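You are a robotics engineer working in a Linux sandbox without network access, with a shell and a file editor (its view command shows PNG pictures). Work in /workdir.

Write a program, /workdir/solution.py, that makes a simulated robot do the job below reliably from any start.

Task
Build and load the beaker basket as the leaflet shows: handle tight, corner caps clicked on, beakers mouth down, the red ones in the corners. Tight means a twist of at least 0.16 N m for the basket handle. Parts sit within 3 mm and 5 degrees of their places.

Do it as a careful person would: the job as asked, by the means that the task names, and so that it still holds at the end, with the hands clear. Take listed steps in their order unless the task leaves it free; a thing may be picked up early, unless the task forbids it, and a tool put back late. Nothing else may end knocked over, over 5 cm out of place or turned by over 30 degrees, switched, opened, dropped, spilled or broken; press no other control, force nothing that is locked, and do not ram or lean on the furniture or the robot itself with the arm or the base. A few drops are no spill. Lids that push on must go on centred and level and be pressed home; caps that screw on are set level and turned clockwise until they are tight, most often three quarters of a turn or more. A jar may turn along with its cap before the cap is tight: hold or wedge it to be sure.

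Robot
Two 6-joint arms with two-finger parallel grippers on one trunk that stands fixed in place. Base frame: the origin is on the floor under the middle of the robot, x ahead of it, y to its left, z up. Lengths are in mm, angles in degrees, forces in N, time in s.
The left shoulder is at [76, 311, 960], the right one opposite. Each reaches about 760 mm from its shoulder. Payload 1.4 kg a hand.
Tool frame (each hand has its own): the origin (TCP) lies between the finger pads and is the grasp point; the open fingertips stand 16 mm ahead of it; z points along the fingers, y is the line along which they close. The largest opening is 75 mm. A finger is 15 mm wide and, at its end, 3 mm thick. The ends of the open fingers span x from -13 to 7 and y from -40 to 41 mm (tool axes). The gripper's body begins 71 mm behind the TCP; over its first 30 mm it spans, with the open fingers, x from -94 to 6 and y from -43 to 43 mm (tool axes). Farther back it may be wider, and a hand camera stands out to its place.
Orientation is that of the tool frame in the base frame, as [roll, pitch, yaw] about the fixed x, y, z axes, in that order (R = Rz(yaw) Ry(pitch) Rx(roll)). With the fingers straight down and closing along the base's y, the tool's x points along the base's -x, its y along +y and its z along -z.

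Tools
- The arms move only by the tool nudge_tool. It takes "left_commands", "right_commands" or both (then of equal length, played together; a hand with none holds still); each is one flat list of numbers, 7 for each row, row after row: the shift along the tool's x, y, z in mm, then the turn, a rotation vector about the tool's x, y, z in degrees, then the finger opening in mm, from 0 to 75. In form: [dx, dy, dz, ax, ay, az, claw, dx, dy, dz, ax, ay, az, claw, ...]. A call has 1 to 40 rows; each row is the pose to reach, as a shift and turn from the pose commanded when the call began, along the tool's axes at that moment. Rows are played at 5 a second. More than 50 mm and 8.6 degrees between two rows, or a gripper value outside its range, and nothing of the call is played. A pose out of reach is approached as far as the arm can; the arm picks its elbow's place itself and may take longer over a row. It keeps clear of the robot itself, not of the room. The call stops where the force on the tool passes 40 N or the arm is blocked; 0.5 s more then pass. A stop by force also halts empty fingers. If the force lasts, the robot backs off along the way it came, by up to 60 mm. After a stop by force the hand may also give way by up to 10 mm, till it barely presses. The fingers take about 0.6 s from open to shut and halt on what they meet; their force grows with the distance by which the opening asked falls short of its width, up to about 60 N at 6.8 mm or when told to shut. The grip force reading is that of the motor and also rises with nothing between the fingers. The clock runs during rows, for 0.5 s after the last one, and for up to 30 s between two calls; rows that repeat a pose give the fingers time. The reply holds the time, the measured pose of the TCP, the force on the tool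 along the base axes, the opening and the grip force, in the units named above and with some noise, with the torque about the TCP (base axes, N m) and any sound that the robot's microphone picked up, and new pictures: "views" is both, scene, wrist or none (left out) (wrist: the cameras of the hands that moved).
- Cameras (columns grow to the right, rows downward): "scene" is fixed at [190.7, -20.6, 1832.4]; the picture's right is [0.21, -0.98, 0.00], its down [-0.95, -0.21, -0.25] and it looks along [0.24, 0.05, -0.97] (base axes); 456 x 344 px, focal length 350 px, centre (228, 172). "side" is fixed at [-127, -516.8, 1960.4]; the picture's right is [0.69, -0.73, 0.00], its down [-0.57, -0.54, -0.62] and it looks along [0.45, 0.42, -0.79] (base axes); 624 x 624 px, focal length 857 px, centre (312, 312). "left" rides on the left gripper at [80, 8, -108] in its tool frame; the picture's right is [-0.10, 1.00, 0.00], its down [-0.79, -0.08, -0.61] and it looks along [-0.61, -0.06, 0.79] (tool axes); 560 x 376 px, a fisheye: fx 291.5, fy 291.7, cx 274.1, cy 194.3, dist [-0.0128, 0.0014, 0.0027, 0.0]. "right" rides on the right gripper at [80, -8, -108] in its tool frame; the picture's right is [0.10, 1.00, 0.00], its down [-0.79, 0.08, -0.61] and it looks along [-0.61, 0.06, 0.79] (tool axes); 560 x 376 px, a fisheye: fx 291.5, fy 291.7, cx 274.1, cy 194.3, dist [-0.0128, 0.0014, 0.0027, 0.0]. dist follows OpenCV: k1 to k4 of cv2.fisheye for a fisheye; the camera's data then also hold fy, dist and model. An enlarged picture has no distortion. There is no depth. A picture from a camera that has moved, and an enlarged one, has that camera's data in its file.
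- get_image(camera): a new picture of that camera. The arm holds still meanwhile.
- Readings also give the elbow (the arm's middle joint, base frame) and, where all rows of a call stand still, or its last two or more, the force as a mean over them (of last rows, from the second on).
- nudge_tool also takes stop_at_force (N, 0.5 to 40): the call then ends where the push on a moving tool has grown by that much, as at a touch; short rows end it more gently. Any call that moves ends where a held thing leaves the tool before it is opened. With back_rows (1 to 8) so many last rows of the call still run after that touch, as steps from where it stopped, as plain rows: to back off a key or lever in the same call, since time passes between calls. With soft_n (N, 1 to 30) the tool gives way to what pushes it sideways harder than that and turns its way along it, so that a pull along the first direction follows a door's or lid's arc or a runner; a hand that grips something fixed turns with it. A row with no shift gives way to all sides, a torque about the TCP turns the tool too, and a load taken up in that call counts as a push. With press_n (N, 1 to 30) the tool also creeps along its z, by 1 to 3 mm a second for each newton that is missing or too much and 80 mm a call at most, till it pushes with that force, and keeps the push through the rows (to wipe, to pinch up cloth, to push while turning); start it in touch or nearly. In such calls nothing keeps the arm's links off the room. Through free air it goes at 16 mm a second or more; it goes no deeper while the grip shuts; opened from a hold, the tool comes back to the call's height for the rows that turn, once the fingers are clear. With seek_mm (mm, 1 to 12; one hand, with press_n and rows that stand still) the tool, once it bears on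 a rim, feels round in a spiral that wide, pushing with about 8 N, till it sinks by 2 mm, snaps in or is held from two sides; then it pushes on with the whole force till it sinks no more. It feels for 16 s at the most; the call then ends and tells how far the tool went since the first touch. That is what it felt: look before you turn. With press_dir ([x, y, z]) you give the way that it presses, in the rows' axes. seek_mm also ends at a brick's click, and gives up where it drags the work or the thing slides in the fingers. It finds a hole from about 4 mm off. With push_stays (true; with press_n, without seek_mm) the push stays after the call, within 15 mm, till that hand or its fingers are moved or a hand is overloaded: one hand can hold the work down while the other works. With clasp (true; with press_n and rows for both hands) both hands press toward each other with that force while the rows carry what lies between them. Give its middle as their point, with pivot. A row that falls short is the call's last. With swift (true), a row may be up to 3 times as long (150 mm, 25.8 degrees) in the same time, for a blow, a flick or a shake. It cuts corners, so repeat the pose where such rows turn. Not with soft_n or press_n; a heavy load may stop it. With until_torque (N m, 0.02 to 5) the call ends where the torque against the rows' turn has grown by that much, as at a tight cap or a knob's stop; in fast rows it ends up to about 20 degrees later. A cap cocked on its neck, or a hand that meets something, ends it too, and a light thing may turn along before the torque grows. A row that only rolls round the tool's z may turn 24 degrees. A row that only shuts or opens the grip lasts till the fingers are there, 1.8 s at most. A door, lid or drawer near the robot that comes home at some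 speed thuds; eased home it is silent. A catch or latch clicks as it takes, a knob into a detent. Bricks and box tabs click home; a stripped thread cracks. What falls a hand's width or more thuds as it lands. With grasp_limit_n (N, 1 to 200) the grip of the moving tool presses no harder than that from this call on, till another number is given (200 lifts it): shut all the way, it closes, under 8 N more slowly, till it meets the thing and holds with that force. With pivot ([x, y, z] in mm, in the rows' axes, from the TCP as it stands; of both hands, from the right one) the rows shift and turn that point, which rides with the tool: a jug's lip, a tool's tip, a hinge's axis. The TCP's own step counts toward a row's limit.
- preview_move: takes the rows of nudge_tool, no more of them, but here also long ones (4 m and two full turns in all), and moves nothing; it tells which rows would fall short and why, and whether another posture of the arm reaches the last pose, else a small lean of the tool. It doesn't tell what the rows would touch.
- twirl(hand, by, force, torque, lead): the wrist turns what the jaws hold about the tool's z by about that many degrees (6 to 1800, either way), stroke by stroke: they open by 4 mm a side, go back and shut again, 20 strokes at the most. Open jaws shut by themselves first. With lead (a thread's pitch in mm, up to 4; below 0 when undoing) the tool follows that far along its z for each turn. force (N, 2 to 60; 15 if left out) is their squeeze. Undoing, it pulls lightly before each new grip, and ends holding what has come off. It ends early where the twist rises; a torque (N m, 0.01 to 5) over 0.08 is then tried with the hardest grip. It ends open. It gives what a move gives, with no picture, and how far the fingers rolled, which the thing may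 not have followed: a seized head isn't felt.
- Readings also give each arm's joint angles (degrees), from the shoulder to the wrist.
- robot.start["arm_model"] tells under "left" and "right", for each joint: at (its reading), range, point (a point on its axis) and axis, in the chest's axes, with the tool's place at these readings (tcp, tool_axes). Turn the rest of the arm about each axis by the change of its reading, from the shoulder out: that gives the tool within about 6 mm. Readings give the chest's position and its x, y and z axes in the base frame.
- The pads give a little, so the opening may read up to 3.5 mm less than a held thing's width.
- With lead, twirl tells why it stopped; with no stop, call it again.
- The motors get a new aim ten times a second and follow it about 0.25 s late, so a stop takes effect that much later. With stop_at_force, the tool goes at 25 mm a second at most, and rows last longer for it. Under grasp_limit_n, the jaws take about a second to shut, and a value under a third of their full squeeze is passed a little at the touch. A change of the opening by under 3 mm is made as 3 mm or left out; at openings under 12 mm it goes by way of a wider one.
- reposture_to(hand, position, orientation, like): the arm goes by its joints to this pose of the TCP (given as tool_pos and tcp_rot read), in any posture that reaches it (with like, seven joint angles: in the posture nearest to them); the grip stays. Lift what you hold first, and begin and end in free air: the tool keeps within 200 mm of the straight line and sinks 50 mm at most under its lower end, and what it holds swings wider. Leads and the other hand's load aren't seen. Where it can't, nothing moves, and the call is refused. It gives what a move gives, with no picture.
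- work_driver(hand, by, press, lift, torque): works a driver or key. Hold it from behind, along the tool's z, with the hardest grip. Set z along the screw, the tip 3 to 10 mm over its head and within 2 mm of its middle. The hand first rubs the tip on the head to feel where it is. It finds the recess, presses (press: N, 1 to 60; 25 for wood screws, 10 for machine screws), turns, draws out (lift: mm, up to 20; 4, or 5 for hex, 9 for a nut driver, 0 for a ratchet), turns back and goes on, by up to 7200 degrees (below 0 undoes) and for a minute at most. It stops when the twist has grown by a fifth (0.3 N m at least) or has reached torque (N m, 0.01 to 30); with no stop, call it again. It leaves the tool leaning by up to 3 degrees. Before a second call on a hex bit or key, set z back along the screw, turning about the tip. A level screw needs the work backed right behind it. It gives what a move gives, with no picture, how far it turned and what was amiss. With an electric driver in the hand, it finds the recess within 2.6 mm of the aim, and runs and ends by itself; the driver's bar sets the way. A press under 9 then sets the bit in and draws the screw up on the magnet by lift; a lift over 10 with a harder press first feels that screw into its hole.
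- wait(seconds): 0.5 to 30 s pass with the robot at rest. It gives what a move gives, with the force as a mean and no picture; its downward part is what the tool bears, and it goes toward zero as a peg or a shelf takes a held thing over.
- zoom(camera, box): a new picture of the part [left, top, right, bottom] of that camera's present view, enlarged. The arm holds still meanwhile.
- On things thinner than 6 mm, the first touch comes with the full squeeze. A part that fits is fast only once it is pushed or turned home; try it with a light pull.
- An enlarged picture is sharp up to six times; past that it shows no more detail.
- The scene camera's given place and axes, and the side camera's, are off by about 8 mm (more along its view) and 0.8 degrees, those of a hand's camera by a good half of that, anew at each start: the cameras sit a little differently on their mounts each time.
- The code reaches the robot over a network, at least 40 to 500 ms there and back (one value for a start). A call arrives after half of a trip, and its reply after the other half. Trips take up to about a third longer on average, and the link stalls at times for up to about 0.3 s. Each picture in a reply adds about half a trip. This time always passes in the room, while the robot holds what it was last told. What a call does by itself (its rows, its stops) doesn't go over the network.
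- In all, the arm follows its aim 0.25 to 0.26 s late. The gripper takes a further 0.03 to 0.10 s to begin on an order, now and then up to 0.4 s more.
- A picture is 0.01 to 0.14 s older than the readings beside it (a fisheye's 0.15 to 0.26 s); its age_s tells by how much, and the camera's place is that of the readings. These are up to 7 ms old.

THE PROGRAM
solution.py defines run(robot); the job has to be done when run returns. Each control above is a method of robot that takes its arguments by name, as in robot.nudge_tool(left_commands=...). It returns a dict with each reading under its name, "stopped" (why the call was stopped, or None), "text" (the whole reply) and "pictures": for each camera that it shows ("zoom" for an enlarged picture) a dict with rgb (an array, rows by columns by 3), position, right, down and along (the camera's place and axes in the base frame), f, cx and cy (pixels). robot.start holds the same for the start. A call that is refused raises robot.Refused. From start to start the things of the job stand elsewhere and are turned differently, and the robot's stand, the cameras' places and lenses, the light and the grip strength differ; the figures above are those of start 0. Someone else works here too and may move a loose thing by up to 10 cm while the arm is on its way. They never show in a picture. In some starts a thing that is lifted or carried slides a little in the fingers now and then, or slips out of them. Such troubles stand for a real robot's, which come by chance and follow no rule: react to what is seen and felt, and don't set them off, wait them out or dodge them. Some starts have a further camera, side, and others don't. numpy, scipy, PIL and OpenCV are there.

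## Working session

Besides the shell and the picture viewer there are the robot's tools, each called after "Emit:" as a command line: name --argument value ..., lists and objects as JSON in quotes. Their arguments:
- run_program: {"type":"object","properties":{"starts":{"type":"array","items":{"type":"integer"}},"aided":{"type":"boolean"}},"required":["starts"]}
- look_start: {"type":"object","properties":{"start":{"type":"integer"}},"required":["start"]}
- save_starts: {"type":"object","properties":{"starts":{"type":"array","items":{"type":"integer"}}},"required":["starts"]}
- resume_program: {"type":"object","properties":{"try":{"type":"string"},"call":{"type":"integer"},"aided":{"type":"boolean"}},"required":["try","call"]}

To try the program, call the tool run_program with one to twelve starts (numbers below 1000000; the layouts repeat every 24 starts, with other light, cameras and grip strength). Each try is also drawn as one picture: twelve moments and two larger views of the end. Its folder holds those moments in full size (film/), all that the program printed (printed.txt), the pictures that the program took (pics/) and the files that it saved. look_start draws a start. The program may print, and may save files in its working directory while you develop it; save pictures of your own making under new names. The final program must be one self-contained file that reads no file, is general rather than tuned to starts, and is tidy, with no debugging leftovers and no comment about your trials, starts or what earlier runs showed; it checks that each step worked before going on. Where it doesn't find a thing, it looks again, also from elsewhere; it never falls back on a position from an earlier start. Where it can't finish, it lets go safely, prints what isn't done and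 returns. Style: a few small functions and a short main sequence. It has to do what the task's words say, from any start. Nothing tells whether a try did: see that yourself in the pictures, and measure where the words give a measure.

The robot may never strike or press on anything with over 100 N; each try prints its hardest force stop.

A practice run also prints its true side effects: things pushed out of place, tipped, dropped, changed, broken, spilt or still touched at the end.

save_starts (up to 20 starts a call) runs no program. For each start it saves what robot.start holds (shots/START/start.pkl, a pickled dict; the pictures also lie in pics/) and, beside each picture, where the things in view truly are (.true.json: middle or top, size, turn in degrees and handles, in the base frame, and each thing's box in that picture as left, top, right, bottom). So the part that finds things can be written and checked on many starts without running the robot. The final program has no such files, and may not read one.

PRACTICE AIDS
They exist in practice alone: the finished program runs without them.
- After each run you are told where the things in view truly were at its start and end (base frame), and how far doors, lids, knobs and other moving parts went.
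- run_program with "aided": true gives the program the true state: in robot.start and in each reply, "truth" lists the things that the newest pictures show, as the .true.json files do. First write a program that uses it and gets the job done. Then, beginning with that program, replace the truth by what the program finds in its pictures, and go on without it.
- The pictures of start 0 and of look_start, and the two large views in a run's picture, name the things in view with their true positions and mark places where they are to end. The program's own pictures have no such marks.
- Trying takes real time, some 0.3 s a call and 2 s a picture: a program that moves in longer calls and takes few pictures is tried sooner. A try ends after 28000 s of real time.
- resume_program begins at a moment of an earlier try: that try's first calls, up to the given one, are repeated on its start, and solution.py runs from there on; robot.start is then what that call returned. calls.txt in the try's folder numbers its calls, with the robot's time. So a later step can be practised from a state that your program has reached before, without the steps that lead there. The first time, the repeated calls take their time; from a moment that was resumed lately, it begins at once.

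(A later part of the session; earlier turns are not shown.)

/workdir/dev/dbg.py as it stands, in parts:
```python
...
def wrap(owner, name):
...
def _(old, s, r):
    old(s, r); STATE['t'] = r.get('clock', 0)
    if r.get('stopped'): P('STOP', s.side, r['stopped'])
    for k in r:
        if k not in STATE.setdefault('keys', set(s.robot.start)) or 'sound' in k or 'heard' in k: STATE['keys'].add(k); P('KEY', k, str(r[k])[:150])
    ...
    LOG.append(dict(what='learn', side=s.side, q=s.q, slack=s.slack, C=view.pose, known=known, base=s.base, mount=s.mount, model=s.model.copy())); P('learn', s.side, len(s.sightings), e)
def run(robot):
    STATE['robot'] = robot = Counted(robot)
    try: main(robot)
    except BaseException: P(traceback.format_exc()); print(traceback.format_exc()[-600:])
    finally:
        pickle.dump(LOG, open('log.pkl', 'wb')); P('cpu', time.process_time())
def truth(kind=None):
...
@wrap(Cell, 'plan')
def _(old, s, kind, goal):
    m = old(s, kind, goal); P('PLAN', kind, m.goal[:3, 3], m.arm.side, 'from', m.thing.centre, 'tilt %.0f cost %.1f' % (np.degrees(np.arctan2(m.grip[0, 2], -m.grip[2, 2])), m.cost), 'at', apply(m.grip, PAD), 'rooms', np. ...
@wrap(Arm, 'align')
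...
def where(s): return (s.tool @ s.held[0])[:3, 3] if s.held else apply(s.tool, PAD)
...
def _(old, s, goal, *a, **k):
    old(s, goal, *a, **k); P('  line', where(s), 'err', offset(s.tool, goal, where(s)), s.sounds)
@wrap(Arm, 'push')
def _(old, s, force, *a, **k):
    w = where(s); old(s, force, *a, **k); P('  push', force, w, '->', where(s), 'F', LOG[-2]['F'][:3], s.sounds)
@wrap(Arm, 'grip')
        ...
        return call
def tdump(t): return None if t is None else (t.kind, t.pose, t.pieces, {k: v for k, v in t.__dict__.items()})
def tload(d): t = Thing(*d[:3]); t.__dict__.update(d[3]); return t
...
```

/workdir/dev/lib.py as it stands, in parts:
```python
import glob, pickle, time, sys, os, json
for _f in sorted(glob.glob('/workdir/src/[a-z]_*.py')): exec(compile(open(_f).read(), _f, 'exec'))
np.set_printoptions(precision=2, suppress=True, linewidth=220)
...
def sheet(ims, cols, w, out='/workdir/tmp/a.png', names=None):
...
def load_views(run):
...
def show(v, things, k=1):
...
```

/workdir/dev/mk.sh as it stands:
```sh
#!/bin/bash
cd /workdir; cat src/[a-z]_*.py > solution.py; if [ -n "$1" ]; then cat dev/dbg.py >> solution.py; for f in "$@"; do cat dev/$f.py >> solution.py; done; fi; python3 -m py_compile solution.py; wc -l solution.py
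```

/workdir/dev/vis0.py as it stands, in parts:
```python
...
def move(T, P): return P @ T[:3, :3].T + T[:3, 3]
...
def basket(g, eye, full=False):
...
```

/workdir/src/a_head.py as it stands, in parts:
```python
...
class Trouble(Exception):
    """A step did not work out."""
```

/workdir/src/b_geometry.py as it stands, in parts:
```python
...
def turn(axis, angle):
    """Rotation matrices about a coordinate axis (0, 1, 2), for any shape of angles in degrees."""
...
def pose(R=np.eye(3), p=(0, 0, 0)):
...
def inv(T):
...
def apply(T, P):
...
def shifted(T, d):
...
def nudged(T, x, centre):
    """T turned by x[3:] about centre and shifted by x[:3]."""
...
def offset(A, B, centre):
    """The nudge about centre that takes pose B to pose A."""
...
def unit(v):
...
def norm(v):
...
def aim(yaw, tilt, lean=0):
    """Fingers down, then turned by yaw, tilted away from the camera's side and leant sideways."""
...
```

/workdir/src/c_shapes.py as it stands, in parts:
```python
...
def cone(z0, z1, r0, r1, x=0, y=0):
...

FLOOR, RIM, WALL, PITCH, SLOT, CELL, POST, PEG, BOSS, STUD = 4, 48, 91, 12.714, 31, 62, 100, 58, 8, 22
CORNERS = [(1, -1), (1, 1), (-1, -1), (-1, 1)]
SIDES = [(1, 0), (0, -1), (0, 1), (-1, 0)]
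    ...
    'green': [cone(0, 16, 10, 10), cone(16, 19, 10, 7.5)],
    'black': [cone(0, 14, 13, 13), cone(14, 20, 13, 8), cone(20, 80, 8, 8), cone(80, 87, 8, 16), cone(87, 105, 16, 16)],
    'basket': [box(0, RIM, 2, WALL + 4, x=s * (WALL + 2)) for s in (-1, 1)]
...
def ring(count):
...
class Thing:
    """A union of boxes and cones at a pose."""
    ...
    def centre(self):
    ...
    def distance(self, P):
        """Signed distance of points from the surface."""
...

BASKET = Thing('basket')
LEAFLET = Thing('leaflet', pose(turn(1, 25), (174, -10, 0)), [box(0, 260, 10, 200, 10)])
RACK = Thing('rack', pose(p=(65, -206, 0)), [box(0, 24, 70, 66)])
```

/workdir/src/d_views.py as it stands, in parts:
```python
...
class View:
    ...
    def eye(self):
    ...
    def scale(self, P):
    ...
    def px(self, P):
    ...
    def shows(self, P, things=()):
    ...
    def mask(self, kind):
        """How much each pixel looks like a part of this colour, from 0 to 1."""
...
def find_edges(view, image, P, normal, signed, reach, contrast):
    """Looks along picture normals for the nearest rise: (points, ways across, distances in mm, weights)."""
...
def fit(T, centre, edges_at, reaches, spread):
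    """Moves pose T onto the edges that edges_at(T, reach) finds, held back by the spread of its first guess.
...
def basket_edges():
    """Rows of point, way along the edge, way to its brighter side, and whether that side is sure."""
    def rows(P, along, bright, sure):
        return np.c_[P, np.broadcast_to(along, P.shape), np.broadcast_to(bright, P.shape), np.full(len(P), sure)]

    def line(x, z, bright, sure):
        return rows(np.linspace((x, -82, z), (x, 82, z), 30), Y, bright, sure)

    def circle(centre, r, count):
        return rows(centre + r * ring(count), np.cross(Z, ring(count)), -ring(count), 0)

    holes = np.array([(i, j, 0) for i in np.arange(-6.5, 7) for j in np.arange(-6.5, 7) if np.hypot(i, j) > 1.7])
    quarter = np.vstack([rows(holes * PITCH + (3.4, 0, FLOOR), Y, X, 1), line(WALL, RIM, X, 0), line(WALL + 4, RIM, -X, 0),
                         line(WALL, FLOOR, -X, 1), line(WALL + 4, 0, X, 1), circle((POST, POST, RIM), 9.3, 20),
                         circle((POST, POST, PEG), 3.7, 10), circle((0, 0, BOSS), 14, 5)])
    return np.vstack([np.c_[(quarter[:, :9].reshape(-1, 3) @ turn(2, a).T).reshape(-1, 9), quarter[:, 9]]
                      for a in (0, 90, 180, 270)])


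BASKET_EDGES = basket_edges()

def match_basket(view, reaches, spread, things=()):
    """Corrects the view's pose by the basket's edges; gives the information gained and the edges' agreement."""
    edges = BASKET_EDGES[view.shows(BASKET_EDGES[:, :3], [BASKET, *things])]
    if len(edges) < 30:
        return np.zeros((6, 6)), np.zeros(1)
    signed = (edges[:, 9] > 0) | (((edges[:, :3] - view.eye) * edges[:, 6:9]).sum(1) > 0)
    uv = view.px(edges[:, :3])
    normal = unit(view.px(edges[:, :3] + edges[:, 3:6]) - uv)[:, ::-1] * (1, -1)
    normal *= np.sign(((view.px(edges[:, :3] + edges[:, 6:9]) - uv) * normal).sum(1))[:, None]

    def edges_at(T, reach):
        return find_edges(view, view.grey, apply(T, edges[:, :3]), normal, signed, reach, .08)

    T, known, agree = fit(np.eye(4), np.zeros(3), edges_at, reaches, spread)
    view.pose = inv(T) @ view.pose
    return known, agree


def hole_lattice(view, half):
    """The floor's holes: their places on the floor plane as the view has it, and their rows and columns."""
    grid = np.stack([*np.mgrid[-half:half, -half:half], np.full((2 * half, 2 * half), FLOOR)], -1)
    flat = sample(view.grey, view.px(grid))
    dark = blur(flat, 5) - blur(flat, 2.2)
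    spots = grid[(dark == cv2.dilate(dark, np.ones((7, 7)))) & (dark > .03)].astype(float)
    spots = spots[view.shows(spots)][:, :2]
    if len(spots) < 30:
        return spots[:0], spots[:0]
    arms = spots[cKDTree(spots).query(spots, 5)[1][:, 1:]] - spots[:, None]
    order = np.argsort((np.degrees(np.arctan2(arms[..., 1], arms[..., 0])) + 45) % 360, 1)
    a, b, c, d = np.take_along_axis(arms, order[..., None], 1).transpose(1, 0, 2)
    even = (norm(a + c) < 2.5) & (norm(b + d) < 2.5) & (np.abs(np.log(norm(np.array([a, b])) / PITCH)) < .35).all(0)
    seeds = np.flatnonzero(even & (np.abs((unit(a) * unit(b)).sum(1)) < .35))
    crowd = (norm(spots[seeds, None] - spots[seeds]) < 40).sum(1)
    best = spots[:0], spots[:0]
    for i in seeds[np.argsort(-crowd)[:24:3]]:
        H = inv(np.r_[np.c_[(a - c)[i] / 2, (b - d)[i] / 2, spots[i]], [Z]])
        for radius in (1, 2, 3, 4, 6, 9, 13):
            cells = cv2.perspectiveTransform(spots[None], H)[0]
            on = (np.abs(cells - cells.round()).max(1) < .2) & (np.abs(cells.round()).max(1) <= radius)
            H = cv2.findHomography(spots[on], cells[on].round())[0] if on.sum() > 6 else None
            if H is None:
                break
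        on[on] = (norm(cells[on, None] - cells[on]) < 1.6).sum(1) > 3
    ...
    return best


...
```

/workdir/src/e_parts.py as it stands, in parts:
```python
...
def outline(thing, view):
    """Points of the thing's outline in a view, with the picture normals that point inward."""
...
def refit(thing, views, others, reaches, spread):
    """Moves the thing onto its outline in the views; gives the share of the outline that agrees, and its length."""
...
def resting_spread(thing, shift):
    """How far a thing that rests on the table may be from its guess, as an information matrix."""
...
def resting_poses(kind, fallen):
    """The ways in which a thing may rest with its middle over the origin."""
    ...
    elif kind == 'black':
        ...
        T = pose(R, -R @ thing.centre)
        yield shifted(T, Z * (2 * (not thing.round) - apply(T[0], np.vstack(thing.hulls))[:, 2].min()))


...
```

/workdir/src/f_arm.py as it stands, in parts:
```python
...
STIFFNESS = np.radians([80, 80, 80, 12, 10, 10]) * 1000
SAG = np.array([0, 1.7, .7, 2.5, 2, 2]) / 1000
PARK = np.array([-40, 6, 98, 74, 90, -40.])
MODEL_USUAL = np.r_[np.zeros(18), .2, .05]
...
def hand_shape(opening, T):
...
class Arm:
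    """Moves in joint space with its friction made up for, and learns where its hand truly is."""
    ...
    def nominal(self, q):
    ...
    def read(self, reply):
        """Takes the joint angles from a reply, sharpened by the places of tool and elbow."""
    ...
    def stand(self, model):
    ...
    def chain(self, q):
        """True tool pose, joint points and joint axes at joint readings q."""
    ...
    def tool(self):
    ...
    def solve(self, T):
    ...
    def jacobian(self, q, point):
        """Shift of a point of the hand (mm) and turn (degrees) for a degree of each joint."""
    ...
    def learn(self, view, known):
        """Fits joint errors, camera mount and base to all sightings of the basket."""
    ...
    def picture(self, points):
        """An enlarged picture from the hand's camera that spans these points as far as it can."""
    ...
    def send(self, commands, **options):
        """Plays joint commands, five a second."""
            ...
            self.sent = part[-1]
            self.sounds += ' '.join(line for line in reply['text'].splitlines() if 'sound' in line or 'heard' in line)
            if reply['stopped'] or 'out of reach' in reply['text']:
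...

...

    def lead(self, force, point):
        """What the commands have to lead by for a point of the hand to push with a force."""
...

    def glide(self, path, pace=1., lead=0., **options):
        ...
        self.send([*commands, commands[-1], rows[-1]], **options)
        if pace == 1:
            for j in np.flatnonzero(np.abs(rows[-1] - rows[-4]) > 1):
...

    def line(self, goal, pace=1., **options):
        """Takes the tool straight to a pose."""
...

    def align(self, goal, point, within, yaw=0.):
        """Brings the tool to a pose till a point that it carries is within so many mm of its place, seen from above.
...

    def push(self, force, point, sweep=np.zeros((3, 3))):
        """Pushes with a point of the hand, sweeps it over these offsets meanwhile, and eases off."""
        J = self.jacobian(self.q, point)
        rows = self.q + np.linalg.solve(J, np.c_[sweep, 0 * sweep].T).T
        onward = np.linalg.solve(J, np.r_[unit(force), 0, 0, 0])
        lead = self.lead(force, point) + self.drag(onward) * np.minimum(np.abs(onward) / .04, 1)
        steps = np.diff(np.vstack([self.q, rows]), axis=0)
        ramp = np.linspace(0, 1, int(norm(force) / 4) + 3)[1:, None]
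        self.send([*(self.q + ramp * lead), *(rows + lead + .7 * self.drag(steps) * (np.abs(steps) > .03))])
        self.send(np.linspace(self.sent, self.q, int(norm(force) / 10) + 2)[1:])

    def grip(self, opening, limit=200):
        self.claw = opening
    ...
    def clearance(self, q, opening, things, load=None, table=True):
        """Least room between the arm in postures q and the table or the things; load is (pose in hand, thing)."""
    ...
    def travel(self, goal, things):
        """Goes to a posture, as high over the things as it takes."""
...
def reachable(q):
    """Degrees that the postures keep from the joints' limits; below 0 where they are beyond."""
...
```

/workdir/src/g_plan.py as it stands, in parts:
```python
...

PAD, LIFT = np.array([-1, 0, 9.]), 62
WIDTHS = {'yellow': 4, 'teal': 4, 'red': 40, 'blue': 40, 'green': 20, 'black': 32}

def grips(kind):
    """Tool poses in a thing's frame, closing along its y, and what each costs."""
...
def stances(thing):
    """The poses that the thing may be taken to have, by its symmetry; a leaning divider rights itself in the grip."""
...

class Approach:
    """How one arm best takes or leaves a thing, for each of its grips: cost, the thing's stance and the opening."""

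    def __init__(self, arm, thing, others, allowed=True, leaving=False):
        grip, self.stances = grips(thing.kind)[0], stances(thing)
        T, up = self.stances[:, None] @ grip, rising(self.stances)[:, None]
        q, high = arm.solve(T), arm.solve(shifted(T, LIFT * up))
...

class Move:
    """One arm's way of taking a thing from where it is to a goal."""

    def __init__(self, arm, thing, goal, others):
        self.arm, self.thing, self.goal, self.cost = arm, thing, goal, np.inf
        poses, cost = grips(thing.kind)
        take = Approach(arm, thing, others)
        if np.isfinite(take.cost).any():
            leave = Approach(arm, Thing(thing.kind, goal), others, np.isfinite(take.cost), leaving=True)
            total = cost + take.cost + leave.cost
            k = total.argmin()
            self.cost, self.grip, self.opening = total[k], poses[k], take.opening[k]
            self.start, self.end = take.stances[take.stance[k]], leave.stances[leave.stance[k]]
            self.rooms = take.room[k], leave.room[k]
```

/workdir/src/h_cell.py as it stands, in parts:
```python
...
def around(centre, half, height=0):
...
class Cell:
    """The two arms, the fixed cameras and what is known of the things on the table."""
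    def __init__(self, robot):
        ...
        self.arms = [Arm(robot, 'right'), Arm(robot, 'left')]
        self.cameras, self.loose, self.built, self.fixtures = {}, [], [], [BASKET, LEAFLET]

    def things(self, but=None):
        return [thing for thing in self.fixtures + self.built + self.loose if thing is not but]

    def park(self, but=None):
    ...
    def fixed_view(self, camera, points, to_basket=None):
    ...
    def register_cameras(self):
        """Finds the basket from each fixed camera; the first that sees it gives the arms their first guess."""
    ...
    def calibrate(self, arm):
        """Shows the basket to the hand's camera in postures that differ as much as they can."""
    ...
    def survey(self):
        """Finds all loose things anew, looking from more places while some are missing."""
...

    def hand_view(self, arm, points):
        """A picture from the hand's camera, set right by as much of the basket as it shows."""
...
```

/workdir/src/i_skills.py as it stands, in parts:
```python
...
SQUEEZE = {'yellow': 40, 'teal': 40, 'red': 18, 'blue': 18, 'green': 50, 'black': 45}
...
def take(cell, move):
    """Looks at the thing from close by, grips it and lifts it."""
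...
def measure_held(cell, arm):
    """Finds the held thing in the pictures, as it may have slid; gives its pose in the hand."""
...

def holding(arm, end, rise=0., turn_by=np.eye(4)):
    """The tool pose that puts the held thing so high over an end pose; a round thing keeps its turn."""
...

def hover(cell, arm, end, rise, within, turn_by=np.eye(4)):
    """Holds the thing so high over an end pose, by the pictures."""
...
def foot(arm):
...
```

View /workdir/tmp/a.png

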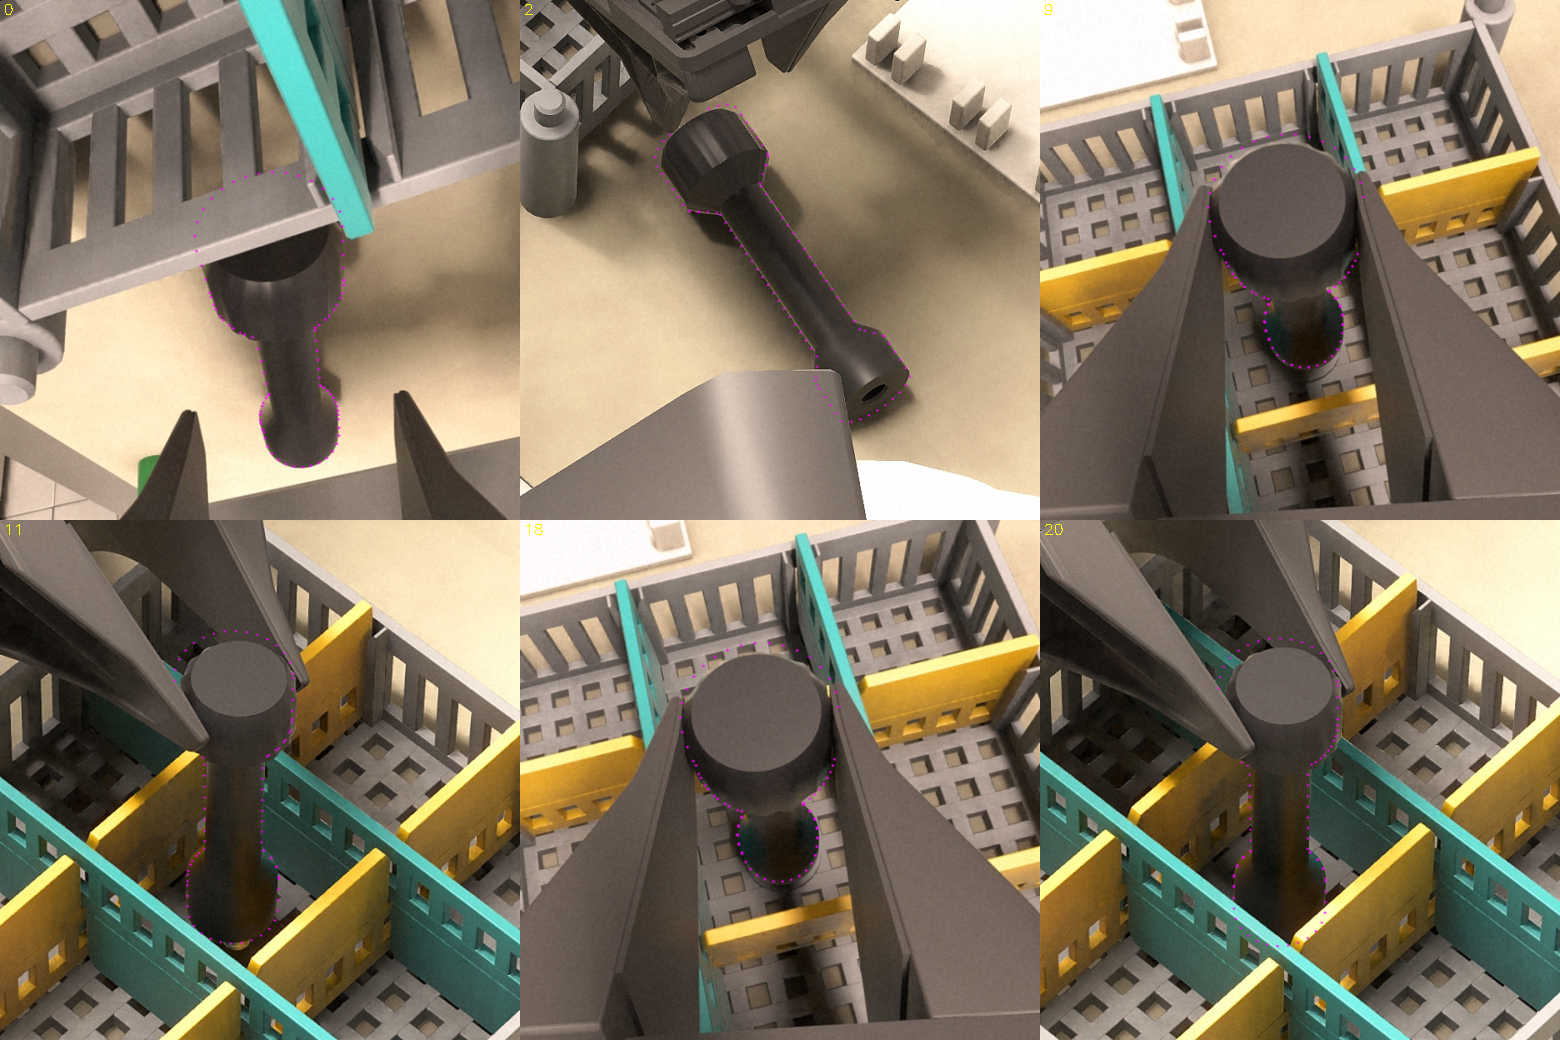

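```bash
cd /workdir && cat > tmp/s1.py <<'E'
exec(open('/workdir/dev/lib.py').read())
from scipy.optimize import minimize
run = '016_start0'; V = load_views(run); L = [e for e in pickle.load(open(f'/workdir/runs/{run}/log.pkl', 'rb')) if e['what'] == 'refit']
def shape(p): return [cone(0, p[1], p[0], p[0]), cone(p[1], p[2], p[0], p[3]), cone(p[2], p[4], p[3], p[3]), cone(p[4], p[5], p[3], p[6]), cone(p[5], p[7], p[6], p[6]), cone(p[7], 105, p[6], p[8])]
p = np.array([13, 14, 20, 8, 80, 87, 15.5, 101, 13.])
cases = [L[0], L[2], L[4], L[6], L[12]]; Ts = [e['T'] for e in cases]
for it in range(5):
    rows = []; sh = []
    for k, e in enumerate(cases):
        views = [V[i] for i in e['ids']]; others = [Thing(*o) for o in e['others']]; th = Thing('black', Ts[k], shape(p))
        sh.append(refit(th, views, others, (3, 2, 1.5), [5, 5, 5, 2, 2, 2])[0]); Ts[k] = th.pose
        for v in views:
            P, inw = outline(th, v); s = v.shows(P, others)
            if not s.any(): continue
            f = find_edges(v, v.mask('black'), P[s], inw[s], True, 2, .1); Q = f[:, :3] + f[:, 3:6] * f[:, 6:7]; Q = apply(inv(th.pose), Q)
            n = (f[:, 3:6] @ th.pose[:3, :3]); P0 = apply(inv(th.pose), f[:, :3]); rad = unit(P0 * (1, 1, 0))
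            rows.append(np.c_[np.hypot(*P0[:, :2].T), P0[:, 2], (n * rad).sum(1), n[:, 2], f[:, 6], f[:, 7] * (v.scale(f[:, :3]) > 1.5)])
    R = np.vstack(rows)
    zs = np.array([0, p[1], p[2], p[4], p[5], p[7], 105]); idx_r = [0, 0, 3, 3, 6, 6, 8]; idx_z = [None, 1, 2, 4, 5, 7, None]
    J = np.zeros((len(R), 9)); i = np.clip(np.searchsorted(zs, R[:, 1]) - 1, 0, 5); t = (R[:, 1] - zs[i]) / (zs[i + 1] - zs[i])
    for n in range(len(R)):
        for kk, w in ((i[n], 1 - t[n]), (i[n] + 1, t[n])):
            J[n, idx_r[kk]] += w * R[n, 2]
            if idx_z[kk]: J[n, idx_z[kk]] += w * R[n, 3]
    W = R[:, 5] / (1 + (R[:, 4] / .7) ** 2); p = p + np.linalg.solve(J.T * W @ J + .3 * np.eye(9), J.T @ (W * R[:, 4]))
    print(p, np.array(sh), Thing('black', Ts[0]).centre, Thing('black', Ts[-1]).centre)
sheet([show(V[i], [Thing('black', Ts[k], shape(p))], 1) for k, i in ((0, 2), (3, 11), (3, 9))], 3, 520)
E
python3 tmp/s1.py
```

```text
[ 12.86  14.12  21.06   7.71  79.18  86.83  15.45 101.13  13.31] [0.77 0.65 0.65 0.73 0.71] [ -73.68 -177.94   12.74] [ 0.25 -0.71 63.66]
[ 12.75  14.39  21.74   7.6   78.71  86.75  15.39 101.3   13.31] [0.8  0.65 0.66 0.74 0.72] [ -73.69 -177.92   12.91] [ 0.23 -0.73 63.44]
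[ 12.67  14.69  22.03   7.55  78.47  86.71  15.34 101.42  13.26] [0.82 0.64 0.68 0.74 0.72] [ -73.7  -177.89   13.04] [ 0.31 -0.73 63.47]
[ 12.63  14.8   22.15   7.53  78.36  86.73  15.3  101.53  13.24] [0.83 0.64 0.68 0.74 0.72] [ -73.72 -177.9    13.12] [ 0.32 -0.78 63.34]
[ 12.6   14.84  22.18   7.54  78.33  86.73  15.29 101.57  13.34] [0.84 0.64 0.67 0.75 0.73] [ -73.73 -177.93   13.17] [ 0.29 -0.79 63.2 ]
```

```bash
cd /workdir
python3 - <<'E'
def sub(p, *pairs):
    p = '/workdir/src/' + p; s = open(p).read()
    for a, b in pairs:
        assert a in s, (p, a)
        s = s.replace(a, b)
    open(p, 'w').write(s)
def cut(p, a, b, new):
    p = '/workdir/src/' + p; s = open(p).read(); i = s.index(a); j = s.index(b, i) if b else len(s)
    open(p, 'w').write(s[:i] + new + s[j:])
open('/workdir/dev/ed.py', 'w').write('''def sub(p, *pairs):
    p = '/workdir/' + (p if '/' in p else 'src/' + p); s = open(p).read()
    for a, b in pairs:
        assert a in s, (p, a)
        s = s.replace(a, b)
    open(p, 'w').write(s)
def cut(p, a, b, new):
    p = '/workdir/' + (p if '/' in p else 'src/' + p); s = open(p).read(); i = s.index(a); j = s.index(b, i) if b else len(s)
    open(p, 'w').write(s[:i] + new + s[j:])
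''')
sub('c_shapes.py', ("= 4, 48, 91, 12.714, 31, 62, 100, 58, 8, 22", "= 6, 50, 91, 12.714, 31, 62, 100, 60, 10, 24"),
    ("[cone(0, 14, 13, 13), cone(14, 20, 13, 8), cone(20, 80, 8, 8), cone(80, 87, 8, 16), cone(87, 105, 16, 16)],",
     "[cone(0, 15, 12.8, 12.8), cone(15, 22, 12.8, 7.6), cone(22, 78.5, 7.6, 7.6), cone(78.5, 87, 7.6, 15.5),\n              cone(87, 101.5, 15.5, 15.5), cone(101.5, 105, 15.5, 13.2)],"),
    ("BASKET = Thing('basket')\n", ""))
sub('e_parts.py', ("Z * (2 * (not thing.round)", "Z * (4 * (not thing.round)"))
sub('d_views.py', ("line(WALL + 4, 0, X, 1)", "line(WALL + 4, 2, X, 1)"))
cut('d_views.py', "def match_basket(", "def hole_lattice(", '''def basket_finder(view, basket, things):
    """A function that looks for the basket's edges in the view, for the basket at a pose near its known one."""
    P, along, bright = [apply(basket.pose, BASKET_EDGES[:, :3] + way) for way in (0, BASKET_EDGES[:, 3:6], BASKET_EDGES[:, 6:9])]
    signed = (BASKET_EDGES[:, 9] > 0) | (((P - view.eye) * (bright - P)).sum(1) > 0)
    normal = unit(view.px(along) - view.px(P))[:, ::-1] * (1, -1)
    normal *= np.sign(((view.px(bright) - view.px(P)) * normal).sum(1))[:, None]
    seen = view.shows(P, [basket, *things])

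    def edges_at(T, reach):
        return find_edges(view, view.grey, apply(T, BASKET_EDGES[seen, :3]), normal[seen], signed[seen], reach, .08)
    return edges_at


def match_basket(view, reaches, spread, basket=Thing('basket'), things=()):
    """Corrects the view's pose by the basket's edges; gives the information gained and the edges' agreement."""
    T, known, agree = fit(basket.pose, np.zeros(3), basket_finder(view, basket, things), reaches, spread)
    view.pose = basket.pose @ inv(T) @ view.pose
    return known, agree if len(agree) >= 30 else np.zeros(1)


''')
cut('f_arm.py', "    def lead(", "        if pace == 1:", '''    def lead(self, q, force, point=PAD):
        """What the commands have to lead by for a point of the tool to push with a force."""
        return np.degrees(force @ self.jacobian(q, apply(self.chain(q)[0], point))[:3]) / STIFFNESS

    def glide(self, path, pace=1., force=None, **options):
        """Follows joint waypoints from where the arm stands, pushing with a force on the way."""
        path = np.vstack([self.q, path])
        shift = norm(np.diff(self.nominal(path)[:, :3, 3], axis=0))
        length = np.r_[0, np.cumsum(np.maximum(np.abs(np.diff(path, axis=0)).max(1) / 6, shift / 36) + 1e-6)]
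        share = np.linspace(0, 1, int(1.2 * length[-1] / pace) + 4)
        share -= .13 * np.sin(2 * np.pi * share)
        rows = np.array([np.interp(share * length[-1], length, joint) for joint in path.T]).T
        drag = self.drag(np.diff(rows, axis=0)) * (np.ptp(path, axis=0) > .08)
        commands = rows[1:] + drag + (0 if force is None else np.array([self.lead(q, force) for q in rows[1:]]))
        self.send([*commands, commands[-1], rows[-1]], **options)
''')
cut('f_arm.py', "    def line(", "    def align(", '''    def line(self, goals, pace=1., **options):
        """Takes the tool straight to a pose, or through several."""
        stops = [self.tool, *np.reshape(goals, (-1, 4, 4))]
        path = self.solve(np.array([nudged(A, t * offset(B, A, A[:3, 3]), A[:3, 3])
                                    for A, B in zip(stops, stops[1:]) for t in np.linspace(.2, 1, 5)]))
        if reachable(path[-1]) < -2:
            raise Trouble('a place is out of reach')
        self.glide(path[reachable(path) > -6], pace, **options)

''')
cut('f_arm.py', "    def push(", "    def grip(", '''    def push(self, force, point, sweep=np.zeros((3, 3))):
        """Pushes with a point of the tool, adds these side forces one after the other, and eases off."""
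        onward = np.linalg.solve(self.jacobian(self.q, apply(self.tool, point)), np.r_[unit(force), 0, 0, 0])
        lead = self.lead(self.q, force, point) + self.drag(onward) * np.minimum(np.abs(onward) / .04, 1) * (0, 1, 0, 0, 0, 0)
        ramp = np.linspace(0, 1, int(norm(force) / 4) + 3)[1:, None]
        self.send(self.q + np.vstack([ramp * lead, [lead + self.lead(self.q, side, point) for side in sweep]]))
        sounds = self.sounds
        self.send(np.linspace(self.sent, self.q, int(norm(force) / 10) + 2)[1:])
        return sounds

''')
sub('f_arm.py', ("PARK = np", "PAD = np.array([-1, 0, 9.])\nPARK = np"),
    ("self.sounds += ' '.join(line for line in reply['text'].splitlines() if 'sound' in line or 'heard' in line)",
     "self.sounds += ' '.join(line for line in reply['text'].splitlines() if 'sound' in line or 'heard' in line)"))
sub('g_plan.py', ("PAD, LIFT = np.array([-1, 0, 9.]), 62", "LIFT = 62"), ("'black': 32}", "'black': 31}"))
cut('g_plan.py', "class Approach:", "        grip, self.stances", '''class Approach:
    """How one arm best takes or leaves a thing, for each of its grips: cost, the thing's stance and the opening."""

    def __init__(self, arm, thing, others, leaving=False, allowed=True):
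        self.arm, self.thing = arm, thing
''')
cut('g_plan.py', "class Move:", None, '''class Move:
    """One arm's best way of taking a thing from where it is to a place."""

    def __init__(self, take, leave):
        self.arm, self.thing, self.place = take.arm, take.thing, leave.thing
        poses, cost = grips(self.thing.kind)
        total = cost + take.cost + leave.cost
        k = total.argmin()
        self.cost, self.grip, self.opening = total[k], poses[k], take.opening[k]
        self.start, self.turn = take.stances[take.stance[k]], inv(self.place.pose) @ leave.stances[leave.stance[k]]
        self.rooms = take.room[k], leave.room[k]

    @property
    def end(self):
        return self.place.pose @ self.turn


def best_move(takes, leaves):
    return min((Move(take, leave) for take in takes for leave in leaves if take.arm is leave.arm), key=lambda move: move.cost)


''')
sub('h_cell.py', ("self.cameras, self.loose, self.built, self.fixtures = {}, [], [], [BASKET, LEAFLET]",
                  "self.cameras, self.loose, self.built, self.basket, self.places = {}, [], [], Thing('basket'), leaflet_places()"),
    ("in self.fixtures + self.built + self.loose if", "in [self.basket, LEAFLET] + self.built + self.loose if"))
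cut('h_cell.py', "    def hand_view(", None, '''    def follow_basket(self):
        """Moves the basket, with all that is in it, to where the fixed cameras have it; gives their views."""
        views = [self.fixed_view(camera, around(self.basket.pose[:3, 3], 118, 85)) for camera in self.cameras]
        others = self.built + self.loose + [arm.held[1] for arm in self.arms if arm.held]
        finders = [basket_finder(view, self.basket, others) for view in views]

        def edges_at(T, reach):
            return np.vstack([finder(T, reach) for finder in finders])

        trials = [fit(self.basket.pose, self.basket.centre, edges_at, reaches, [9, 9, .01, .01, .01, 6])
                  for reaches in ((3, 2, 1.5), (12, 9, 6, 4, 2, 1.5))]
        T, _, agree = max(trials, key=lambda trial: trial[2].sum())
        push = T @ inv(self.basket.pose)
        if agree.sum() > 60 and norm(apply(push, self.basket.points()) - self.basket.points()).max() > .8:
            for thing in [self.basket] + self.built + self.places:
                thing.pose = push @ thing.pose
        return views

    def hand_view(self, arm, points):
        """A picture from the hand's camera, set right by as much of the basket as it shows."""
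        view = arm.picture(points)
        guess, others = view.pose, self.built + self.loose + ([arm.held[1]] if arm.held else [])
        known, agree = match_basket(view, (4, 2.5, 1.5), [1.5, 1.5, 1.5, .25, .25, .25], self.basket, others)
        if agree.sum() > 60 and agree.mean() > .45:
            arm.learn(view, known)
        else:
            view.pose = guess
        view.screens, view.blur = [hand_shape(arm.width, arm.tool)], .4
        return view

    def close_views(self, arm, thing):
        points = thing.centre + (thing.points() - thing.centre) * (1 + 25 / thing.radius)
        views = self.follow_basket()
        if np.abs(apply(inv(self.basket.pose), thing.centre)[:2]).max() > POST + 10:
            views = [self.fixed_view(camera, points) for camera in self.cameras]
        return [self.hand_view(arm, np.vstack([points, around(thing.centre * (1, 1, 0), 45)]))] + views

    def approaches(self, thing, moved, leaving=False):
        others = self.things(moved) + [RACK] * thing.round
        return [Approach(arm, thing, others, leaving) for arm in self.arms]

    def free_spots(self, thing, count):
        """The thing at rest in places on the table that have room around them."""
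        others, ways, spots = self.things(thing) + [RACK], next(resting_poses(thing.kind, False)), []
        for _ in range(40 * count):
            spot = Thing(thing.kind, shifted(self.rng.permutation(ways)[0], np.r_[self.rng.uniform(*TABLE), 0]))
            skin = apply(spot.pose, spot.skin())
            if (np.clip(skin[:, :2], *TABLE) == skin[:, :2]).all() and min(other.distance(skin).min() for other in others) > 14:
                spots.append(spot)
        return spots[:count]

    def plan(self, place):
        """The best way to bring a loose thing to a place, or else to a spot from which that is easier."""
        things = [thing for thing in self.loose if thing.kind == place.kind]
        things = [thing for thing in things if norm((thing.centre - place.centre)[:2]) < 20] or things
        takes = [take for thing in things for take in self.approaches(thing, thing)]
        leaves = [Approach(arm, place, [other for other in self.things() if other not in things or len(things) > 1], True)
                  for arm in self.arms]
        best = best_move(takes, leaves)
        cost = best.cost
        if cost > EASY and place.kind not in ('yellow', 'teal'):
            thing = min(takes, key=lambda take: take.cost.min()).thing
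            for spot in self.free_spots(thing, 60 if place.kind == 'black' else 10):
                first = best_move([take for take in takes if take.thing is thing], self.approaches(spot, thing, True))
                if first.cost < cost:
                    onward = best_move(self.approaches(spot, thing), leaves).cost
                    total = .5 * first.cost + min(onward, 60 + spot.centre[0] / 10) + 4
                    if total < cost:
                        best, cost = first, total
        if not np.isfinite(cost):
            raise Trouble(f'no way to bring a {NAMES[place.kind]} to its place')
        return best


def leaflet_places():
    """Where the parts belong, in the leaflet's order; of a kind the far ones come first."""
    places = [Thing('yellow', pose(p=(0, side * SLOT, FLOOR))) for side in (1, -1)]
    places += [Thing('teal', pose(turn(2, 90), (side * SLOT, 0, FLOOR))) for side in (1, -1)]
    places += [Thing('black', pose(p=BOSS * Z))] + [Thing('green', pose(p=(a * POST, b * POST, RIM))) for a, b in CORNERS]
    return places + [Thing(kind, pose(p=(a * CELL, b * CELL, FLOOR)))
                     for kind, cells in (('red', CORNERS), ('blue', SIDES)) for a, b in cells]


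TABLE_GUESS, TABLE, EASY = 745, ((-175, -280), (130, 290)), 12
COUNTS = {'red': 4, 'blue': 4, 'yellow': 2, 'teal': 2, 'green': 4, 'black': 1}
NAMES = {'red': 'red beaker', 'blue': 'blue beaker', 'yellow': 'yellow divider', 'teal': 'teal divider',
         'green': 'corner cap', 'black': 'handle'}


''')
E
python3 - <<'E'
import cv2
im=cv2.imread('/workdir/runs/016_start0/pics/'+sorted(__import__('os').listdir('/workdir/runs/016_start0/pics'))[0]); print(None if im is None else im.shape)
E
ls runs/*/pics | grep -i zoom | head -3; ls runs/00[2-7]*/ runs/00[2-7]*/pics | head -60
```

```text
None
001_zoom.json
001_zoom.png
002_zoom.json
runs/002_start1/:
pics

runs/002_start1/pics:
000_left.json
000_left.png
000_right.json
000_right.png
000_scene.json
000_scene.png
000_side.json
000_side.png

runs/004_start0/:
basket.png
basket_top.png
calls.txt
div.png
div_top.png
film
film.png
handle.png
leaf.png
leaf1.png
leaf2.png
leaf3.png
leaf4.png
pics
printed.txt
solution.py

runs/004_start0/pics:
000_left.json
000_left.png
000_right.json
000_right.png
000_scene.json
000_scene.png
000_side.json
000_side.png
001_zoom.json
001_zoom.png
002_zoom.json
002_zoom.png
003_zoom.json
003_zoom.png
004_zoom.json
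004_zoom.png
005_zoom.json
005_zoom.png
006_zoom.json
006_zoom.png
007_zoom.json
007_zoom.png
008_zoom.json
008_zoom.png
009_zoom.json
009_zoom.png
010_zoom.json
010_zoom.png
```

View /workdir/runs/004_start0/leaf.png

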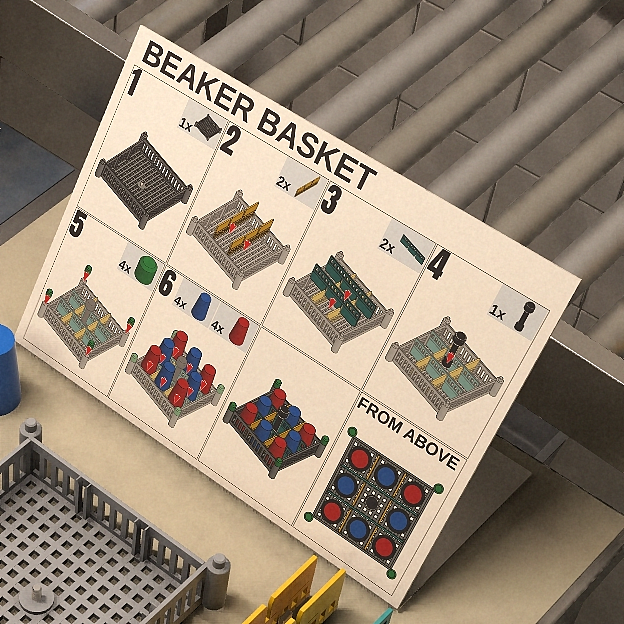

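```bash
cd /workdir && python3 - <<'E'
exec(open('/workdir/dev/ed.py').read())
cut('h_cell.py', "    return places + [Thing(kind", "TABLE_GUESS, TABLE", '''    cells = sorted(CORNERS + SIDES, key=lambda cell: (-cell[0], cell[1]))
    return places + [Thing('red' if a and b else 'blue', pose(p=(a * CELL, b * CELL, FLOOR))) for a, b in cells]


''')
cut('i_skills.py', "def hover(", None, '''def hover(cell, move, rise, within, turn_by=np.eye(4)):
    """Holds the thing so high over its place, by the pictures."""
    arm = move.arm
    for _ in range(3):
        aimed = shifted(move.end @ turn_by, rise * Z)[:3, 3]
        arm.align(holding(move, rise, turn_by), aimed, within, 0 if move.thing.round else 1.5)
        measure_held(cell, arm)
        if norm((arm.tool @ arm.held[0] - move.end @ turn_by)[:2, 3]) < 2 * within:
            return


def circling(force, turns=2):
    """Side forces that go round and grow."""
    return np.vstack([np.tile(ring(8), (turns, 1)) * np.linspace(.3, 1, 8 * turns)[:, None] * force, np.zeros((2, 3))])


def carry(cell, move, rise):
    arm = move.arm
    arm.travel(arm.solve(shifted(move.end, rise * Z) @ inv(arm.held[0])), cell.things())
    measure_held(cell, arm)


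def release(cell, arm):
    """Opens the fingers, draws back and looks where the thing has come to rest."""
    in_hand, thing = arm.held
    thing.pose = arm.tool @ in_hand
    arm.held = None
    cell.loose.append(thing)
    arm.grip(WIDTHS[thing.kind] + 10)
    arm.line(shifted(arm.tool, 45 * Z), .6)
    if refit(thing, cell.close_views(arm, thing), cell.things(thing), (6, 3, 2, 1.5), resting_spread(thing, 4))[0] < .4:
        raise Trouble(f'the {NAMES[thing.kind]} is not where it was let go')


def set_divider(cell, move):
    """Dips one end into its slot, slides it up to the wall, levels the divider and presses it down."""
    arm, depth = move.arm, RIM - FLOOR
    carry(cell, move, depth + 24)
    first = max((1, -1), key=lambda side: arm.solve(holding(move, depth, pose(turn(1, 6 * side))))[2])
    for side in (first, first, -first, first, -first):
        dipped = pose(turn(1, 6 * side), (-1.5 * side, 0, 0))
        hover(cell, move, depth + 16, .8, dipped)
        against = pose(p=(5 * side, 0, 0))
        arm.line([holding(move, depth, dipped), holding(move, depth, against @ dipped), holding(move, depth - 14, against)], .25)
        measure_held(cell, arm)
        if move.thing.points()[::2, 2].max() < RIM - 3:
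            arm.line(holding(move, 0), .4)
            arm.push(-8 * Z, PAD)
            measure_held(cell, arm)
            if height(move) < 4:
                return
        arm.line(holding(move, depth + 16), .4)
    raise Trouble('the divider does not go into its slots')


def set_beaker(cell, move):
    arm = move.arm
    carry(cell, move, LIFT + 4)
    hover(cell, move, LIFT, 1.5)
    arm.line(holding(move, 7), .5)
    hover(cell, move, 7, .8)
    arm.line(holding(move, -1.5), .3)


def set_cap(cell, move):
    arm = move.arm
    carry(cell, move, 30)
    for _ in range(5):
        hover(cell, move, PEG - RIM + 5, .6)
        arm.line(holding(move, 4), .3)
        arm.push(-2 * Z, PAD, circling(1.5))
        measure_held(cell, arm)
        if height(move) < 8 and 'click' in arm.push(-28 * Z, PAD):
            return
        measure_held(cell, arm)
        if height(move) < 1.5:
            return
        arm.line(holding(move, PEG - RIM + 8), .4)
    raise Trouble('the cap does not click on')


def set_handle(cell, move):
    arm = move.arm
    carry(cell, move, LIFT + 4)
    hover(cell, move, LIFT - 4, 1.5)
    for _ in range(5):
        hover(cell, move, STUD - BOSS + 6, .8)
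        arm.line(holding(move, 2), .3)
        if height(move) > 7:
            arm.push(-2 * Z, arm.held[0][:3, 3], circling(1))
        measure_held(cell, arm)
        if height(move) < 7:
            return
        arm.line(holding(move, STUD - BOSS + 8), .4)
    raise Trouble('the handle does not go onto its stud')


def set_down(cell, move):
    carry(cell, move, LIFT)
    move.arm.line(holding(move, 8), .5)
    move.arm.line(holding(move, -1), .3)


# ---------------------------------------------------------------- screwing the handle on

KNOB = 95


def on_knob(handle, yaw, tilt):
    R = aim(yaw, tilt)
    return pose(R, apply(handle.pose, KNOB * Z) - R @ (-2, 0, 5))


def best_stroke(cell, handle):
    """The arm, tilt and yaws that give a long clockwise turn of the knob with the hand nearly upright."""
    strokes, yaws = [], np.arange(120, -121, -5)
    for arm in cell.arms:
        for tilt in range(5, 56, 5):
            q = arm.solve(on_knob(handle, yaws, tilt))
            good = (reachable(q) > 8) & (q[:, 2] > 58) & (arm.clearance(q, 55, cell.things(handle)) > 10)
            for part in np.split(yaws, np.flatnonzero(np.diff(good)) + 1):
                if good[yaws == part[0]]:
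                    spare = max(len(part) - 25, 0) // 2
                    strokes.append((min(len(part), 25) - tilt / 4, arm, tilt, part[spare:len(part) - spare]))
    return max(strokes, key=lambda stroke: stroke[0])[1:]


def tighten(cell, handle):
    """Turns the knob stroke by stroke, bearing down so that the basket stays put, till the twist has risen."""
    arm, tilt, yaws = best_stroke(cell, handle)
    cell.park(but=arm)
    arm.claw = 55
    arm.travel(arm.solve(shifted(on_knob(handle, yaws[0], tilt), 40 * Z)), cell.things())
    for _ in range(30):
        refit(handle, cell.close_views(arm, handle), cell.things(handle), (5, 3, 2), [3, 3, 2, 3, 3, 1])
        arm.align(on_knob(handle, yaws[0], tilt), apply(handle.pose, KNOB * Z), 1.)
        arm.grip(0, SQUEEZE['black'])
        try:
            arm.line(on_knob(handle, yaws[1:], tilt), .6, force=-6 * Z, until_torque=.25)
        except Trouble:
            break
        finally:
            arm.grip(55)
        arm.line(on_knob(handle, yaws[::-1], tilt))
    arm.line(shifted(arm.tool, 40 * Z))


''')
cut('i_skills.py', "def holding(", "def hover(", '''def holding(move, rise=0., turn_by=np.eye(4)):
    """The tool pose that puts the held thing so high over its place; a round thing keeps its turn."""
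    (in_hand, thing), end = move.arm.held, move.end
    if thing.round and abs(end[2, 2]) > .9:
        D = (move.arm.tool @ in_hand)[:3, :3].T @ end[:3, :3]
        end = end @ pose(turn(2, np.degrees(np.arctan2(D[0, 1] - D[1, 0], D[0, 0] + D[1, 1]))))
    return shifted(end @ turn_by, rise * Z) @ inv(in_hand)


def height(move):
    """How far the held thing's foot is over its place."""
    return (move.arm.tool @ move.arm.held[0] - move.end)[2, 3]


''')
open('/workdir/src/j_main.py', 'w').write('''# ---------------------------------------------------------------- the job

SETTERS = {'yellow': set_divider, 'teal': set_divider, 'black': set_handle, 'green': set_cap, 'red': set_beaker, 'blue': set_beaker}


def fill(cell, place):
    """Brings a part to its place, by way of the table if need be."""
    while True:
        move = cell.plan(place)
        take(cell, move)
        (SETTERS[place.kind] if move.place is place else set_down)(cell, move)
        release(cell, move.arm)
        if move.place is place:
            break
    cell.loose.remove(move.thing)
    cell.built.append(move.thing)
    if place.kind == 'black':
        tighten(cell, move.thing)


def run(robot):
    cell = Cell(robot)
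    cell.register_cameras()
    for arm in cell.arms:
        cell.calibrate(arm)
    cell.survey()
    for place in cell.places:
        fill(cell, place)
    cell.park()
''')
sub('dev/dbg.py', ("def _(old, s, kind, goal):\n    m = old(s, kind, goal); P('PLAN', kind, m.goal[:3, 3]", "def _(old, s, place):\n    m = old(s, place); P('PLAN', place.kind, m.place.pose[:3, 3], 'RELAY' * (m.place is not place)"),
    ("'open', m.opening); return m", "'open', m.opening, 'q', m.arm.solve(m.start @ m.grip).round(), m.arm.solve(m.end @ m.grip).round()); return m"),
    ("offset(s.tool, goal, where(s)), s.sounds)", "offset(s.tool, np.reshape(goal, (-1, 4, 4))[-1], where(s)), s.sounds)"),
    ("w = where(s); old(s, force, *a, **k); P('  push', force, w, '->', where(s), 'F', LOG[-2]['F'][:3], s.sounds)", "w = where(s); r = old(s, force, *a, **k); P('  push', force, w, '->', where(s), 'F', LOG[-2]['F'][:3], r); return r"),
    ("def run(robot):", "job = run\ndef run(robot):"))
cut('dev/dbg.py', "def tdump(", None, '''def tdump(t): return dict(t.__dict__)
def tload(d): t = Thing.__new__(Thing); t.__dict__.update(d); return t
LISTS = ('loose', 'built', 'places')
def checkpoint(c, step=None):
    n = STATE['calls']; P('CHECKPOINT', n, step)
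    pickle.dump(dict(start={k: v for k, v in c.robot.start.items()}, arms=[{k: v for k, v in a.__dict__.items() if k not in ('robot', 'held')} for a in c.arms], held=[a.held and (a.held[0], tdump(a.held[1])) for a in c.arms], step=step,
        rest={k: v for k, v in c.__dict__.items() if k not in ('robot', 'arms', 'basket') + LISTS}, lists={k: list(map(tdump, getattr(c, k))) for k in LISTS}, basket=tdump(c.basket)), open(f'ck{n}.pkl', 'wb'))
def restore(robot, run, n):
    d = pickle.load(open(f'/workdir/runs/{run}/ck{n}.pkl', 'rb')); c = Cell.__new__(Cell); robot.start = d['start']; STATE['calls'] = n; STATE['step'] = d['step']
    c.robot, c.arms, c.basket = robot, [], tload(d['basket']); c.__dict__.update(d['rest']); c.__dict__.update({k: list(map(tload, v)) for k, v in d['lists'].items()})
    for a, h in zip(d['arms'], d['held']):
        A = Arm.__new__(Arm); A.__dict__.update(a); A.robot = robot; A.held = h and (h[0], tload(h[1])); c.arms.append(A)
    return c
@wrap(Cell, 'follow_basket')
def _(old, s):
    T = s.basket.pose; r = old(s)
    if s.basket.pose is not T: P('  BASKET', offset(s.basket.pose, np.eye(4), np.zeros(3))[[0, 1, 5]])
    return r
@wrap(None, 'fill')
def _(old, c, place):
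    checkpoint(c, c.places.index(place)); old(c, place)
@wrap(None, 'tighten')
def _(old, c, h):
    checkpoint(c, 'tighten'); old(c, h)
def true_near(c, thing):
    t = truth()
    if not t: return
    if 'B' not in STATE: STATE['B'] = np.r_[np.round((inv(c.arms[0].stand(c.arms[0].model))[:2, 3] + c.arms[0].foot[:2] - (45, 40)) / 50) * 50 + (45, 40), 742]
    x = min(t, key=lambda x: norm(x['centre'] - STATE['B'] - thing.centre)); P('  TRUE', x['name'], x['centre'] - STATE['B'], 'yaw', x['yaw'], 'tilt', x['tilt'])
@wrap(None, 'release')
def _(old, c, arm):
    thing = arm.held[1]
    try: old(c, arm)
    finally:
        if 'truth' in c.robot.start: true_near(c, thing)
''')
sub('dev/dbg.py', ("    if r.get('stopped'): P('STOP', s.side, r['stopped'])", "    if r.get('stopped'): P('STOP', s.side, r['stopped'], r[s.side + '_ft_force'], r[s.side + '_ft_torque'])\n    for line in r.get('text', '').splitlines():\n        if not line.startswith(('left', 'right', 'clock', 'chest')) and s.q is not None and r is not s.robot.start: P('TEXT', line[:200])"))
E
cat > dev/x1.py <<'E'
def main(robot): job(robot)
E
cat > dev/x4.py <<'E'
def tell(arm, tag):
    R = arm.tool[:3, :3]; P(tag, 'yaw %.1f' % np.degrees(np.arctan2(-R[0, 1], R[1, 1])), 'pad', apply(arm.tool, PAD), 'F', np.array(arm.reply[arm.side + '_ft_force']), np.array(arm.reply[arm.side + '_ft_torque']), arm.width, arm.sounds)
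@wrap(Arm, 'grip')
def _(old, s, opening, *a):
    if opening == 55: tell(s, 'stroke'); P([(t['centre'], t['yaw'], t['tilt']) for t in truth('handle') + truth('divider')[:1]])
    old(s, opening, *a)
@wrap(None, 'best_stroke')
def _(old, *a):
    r = old(*a); P('STROKE', r[0].side, r[1], r[2][[0, -1]]); return r
E
dev/mk.sh x1 x4
```

```text
1518 solution.py
```

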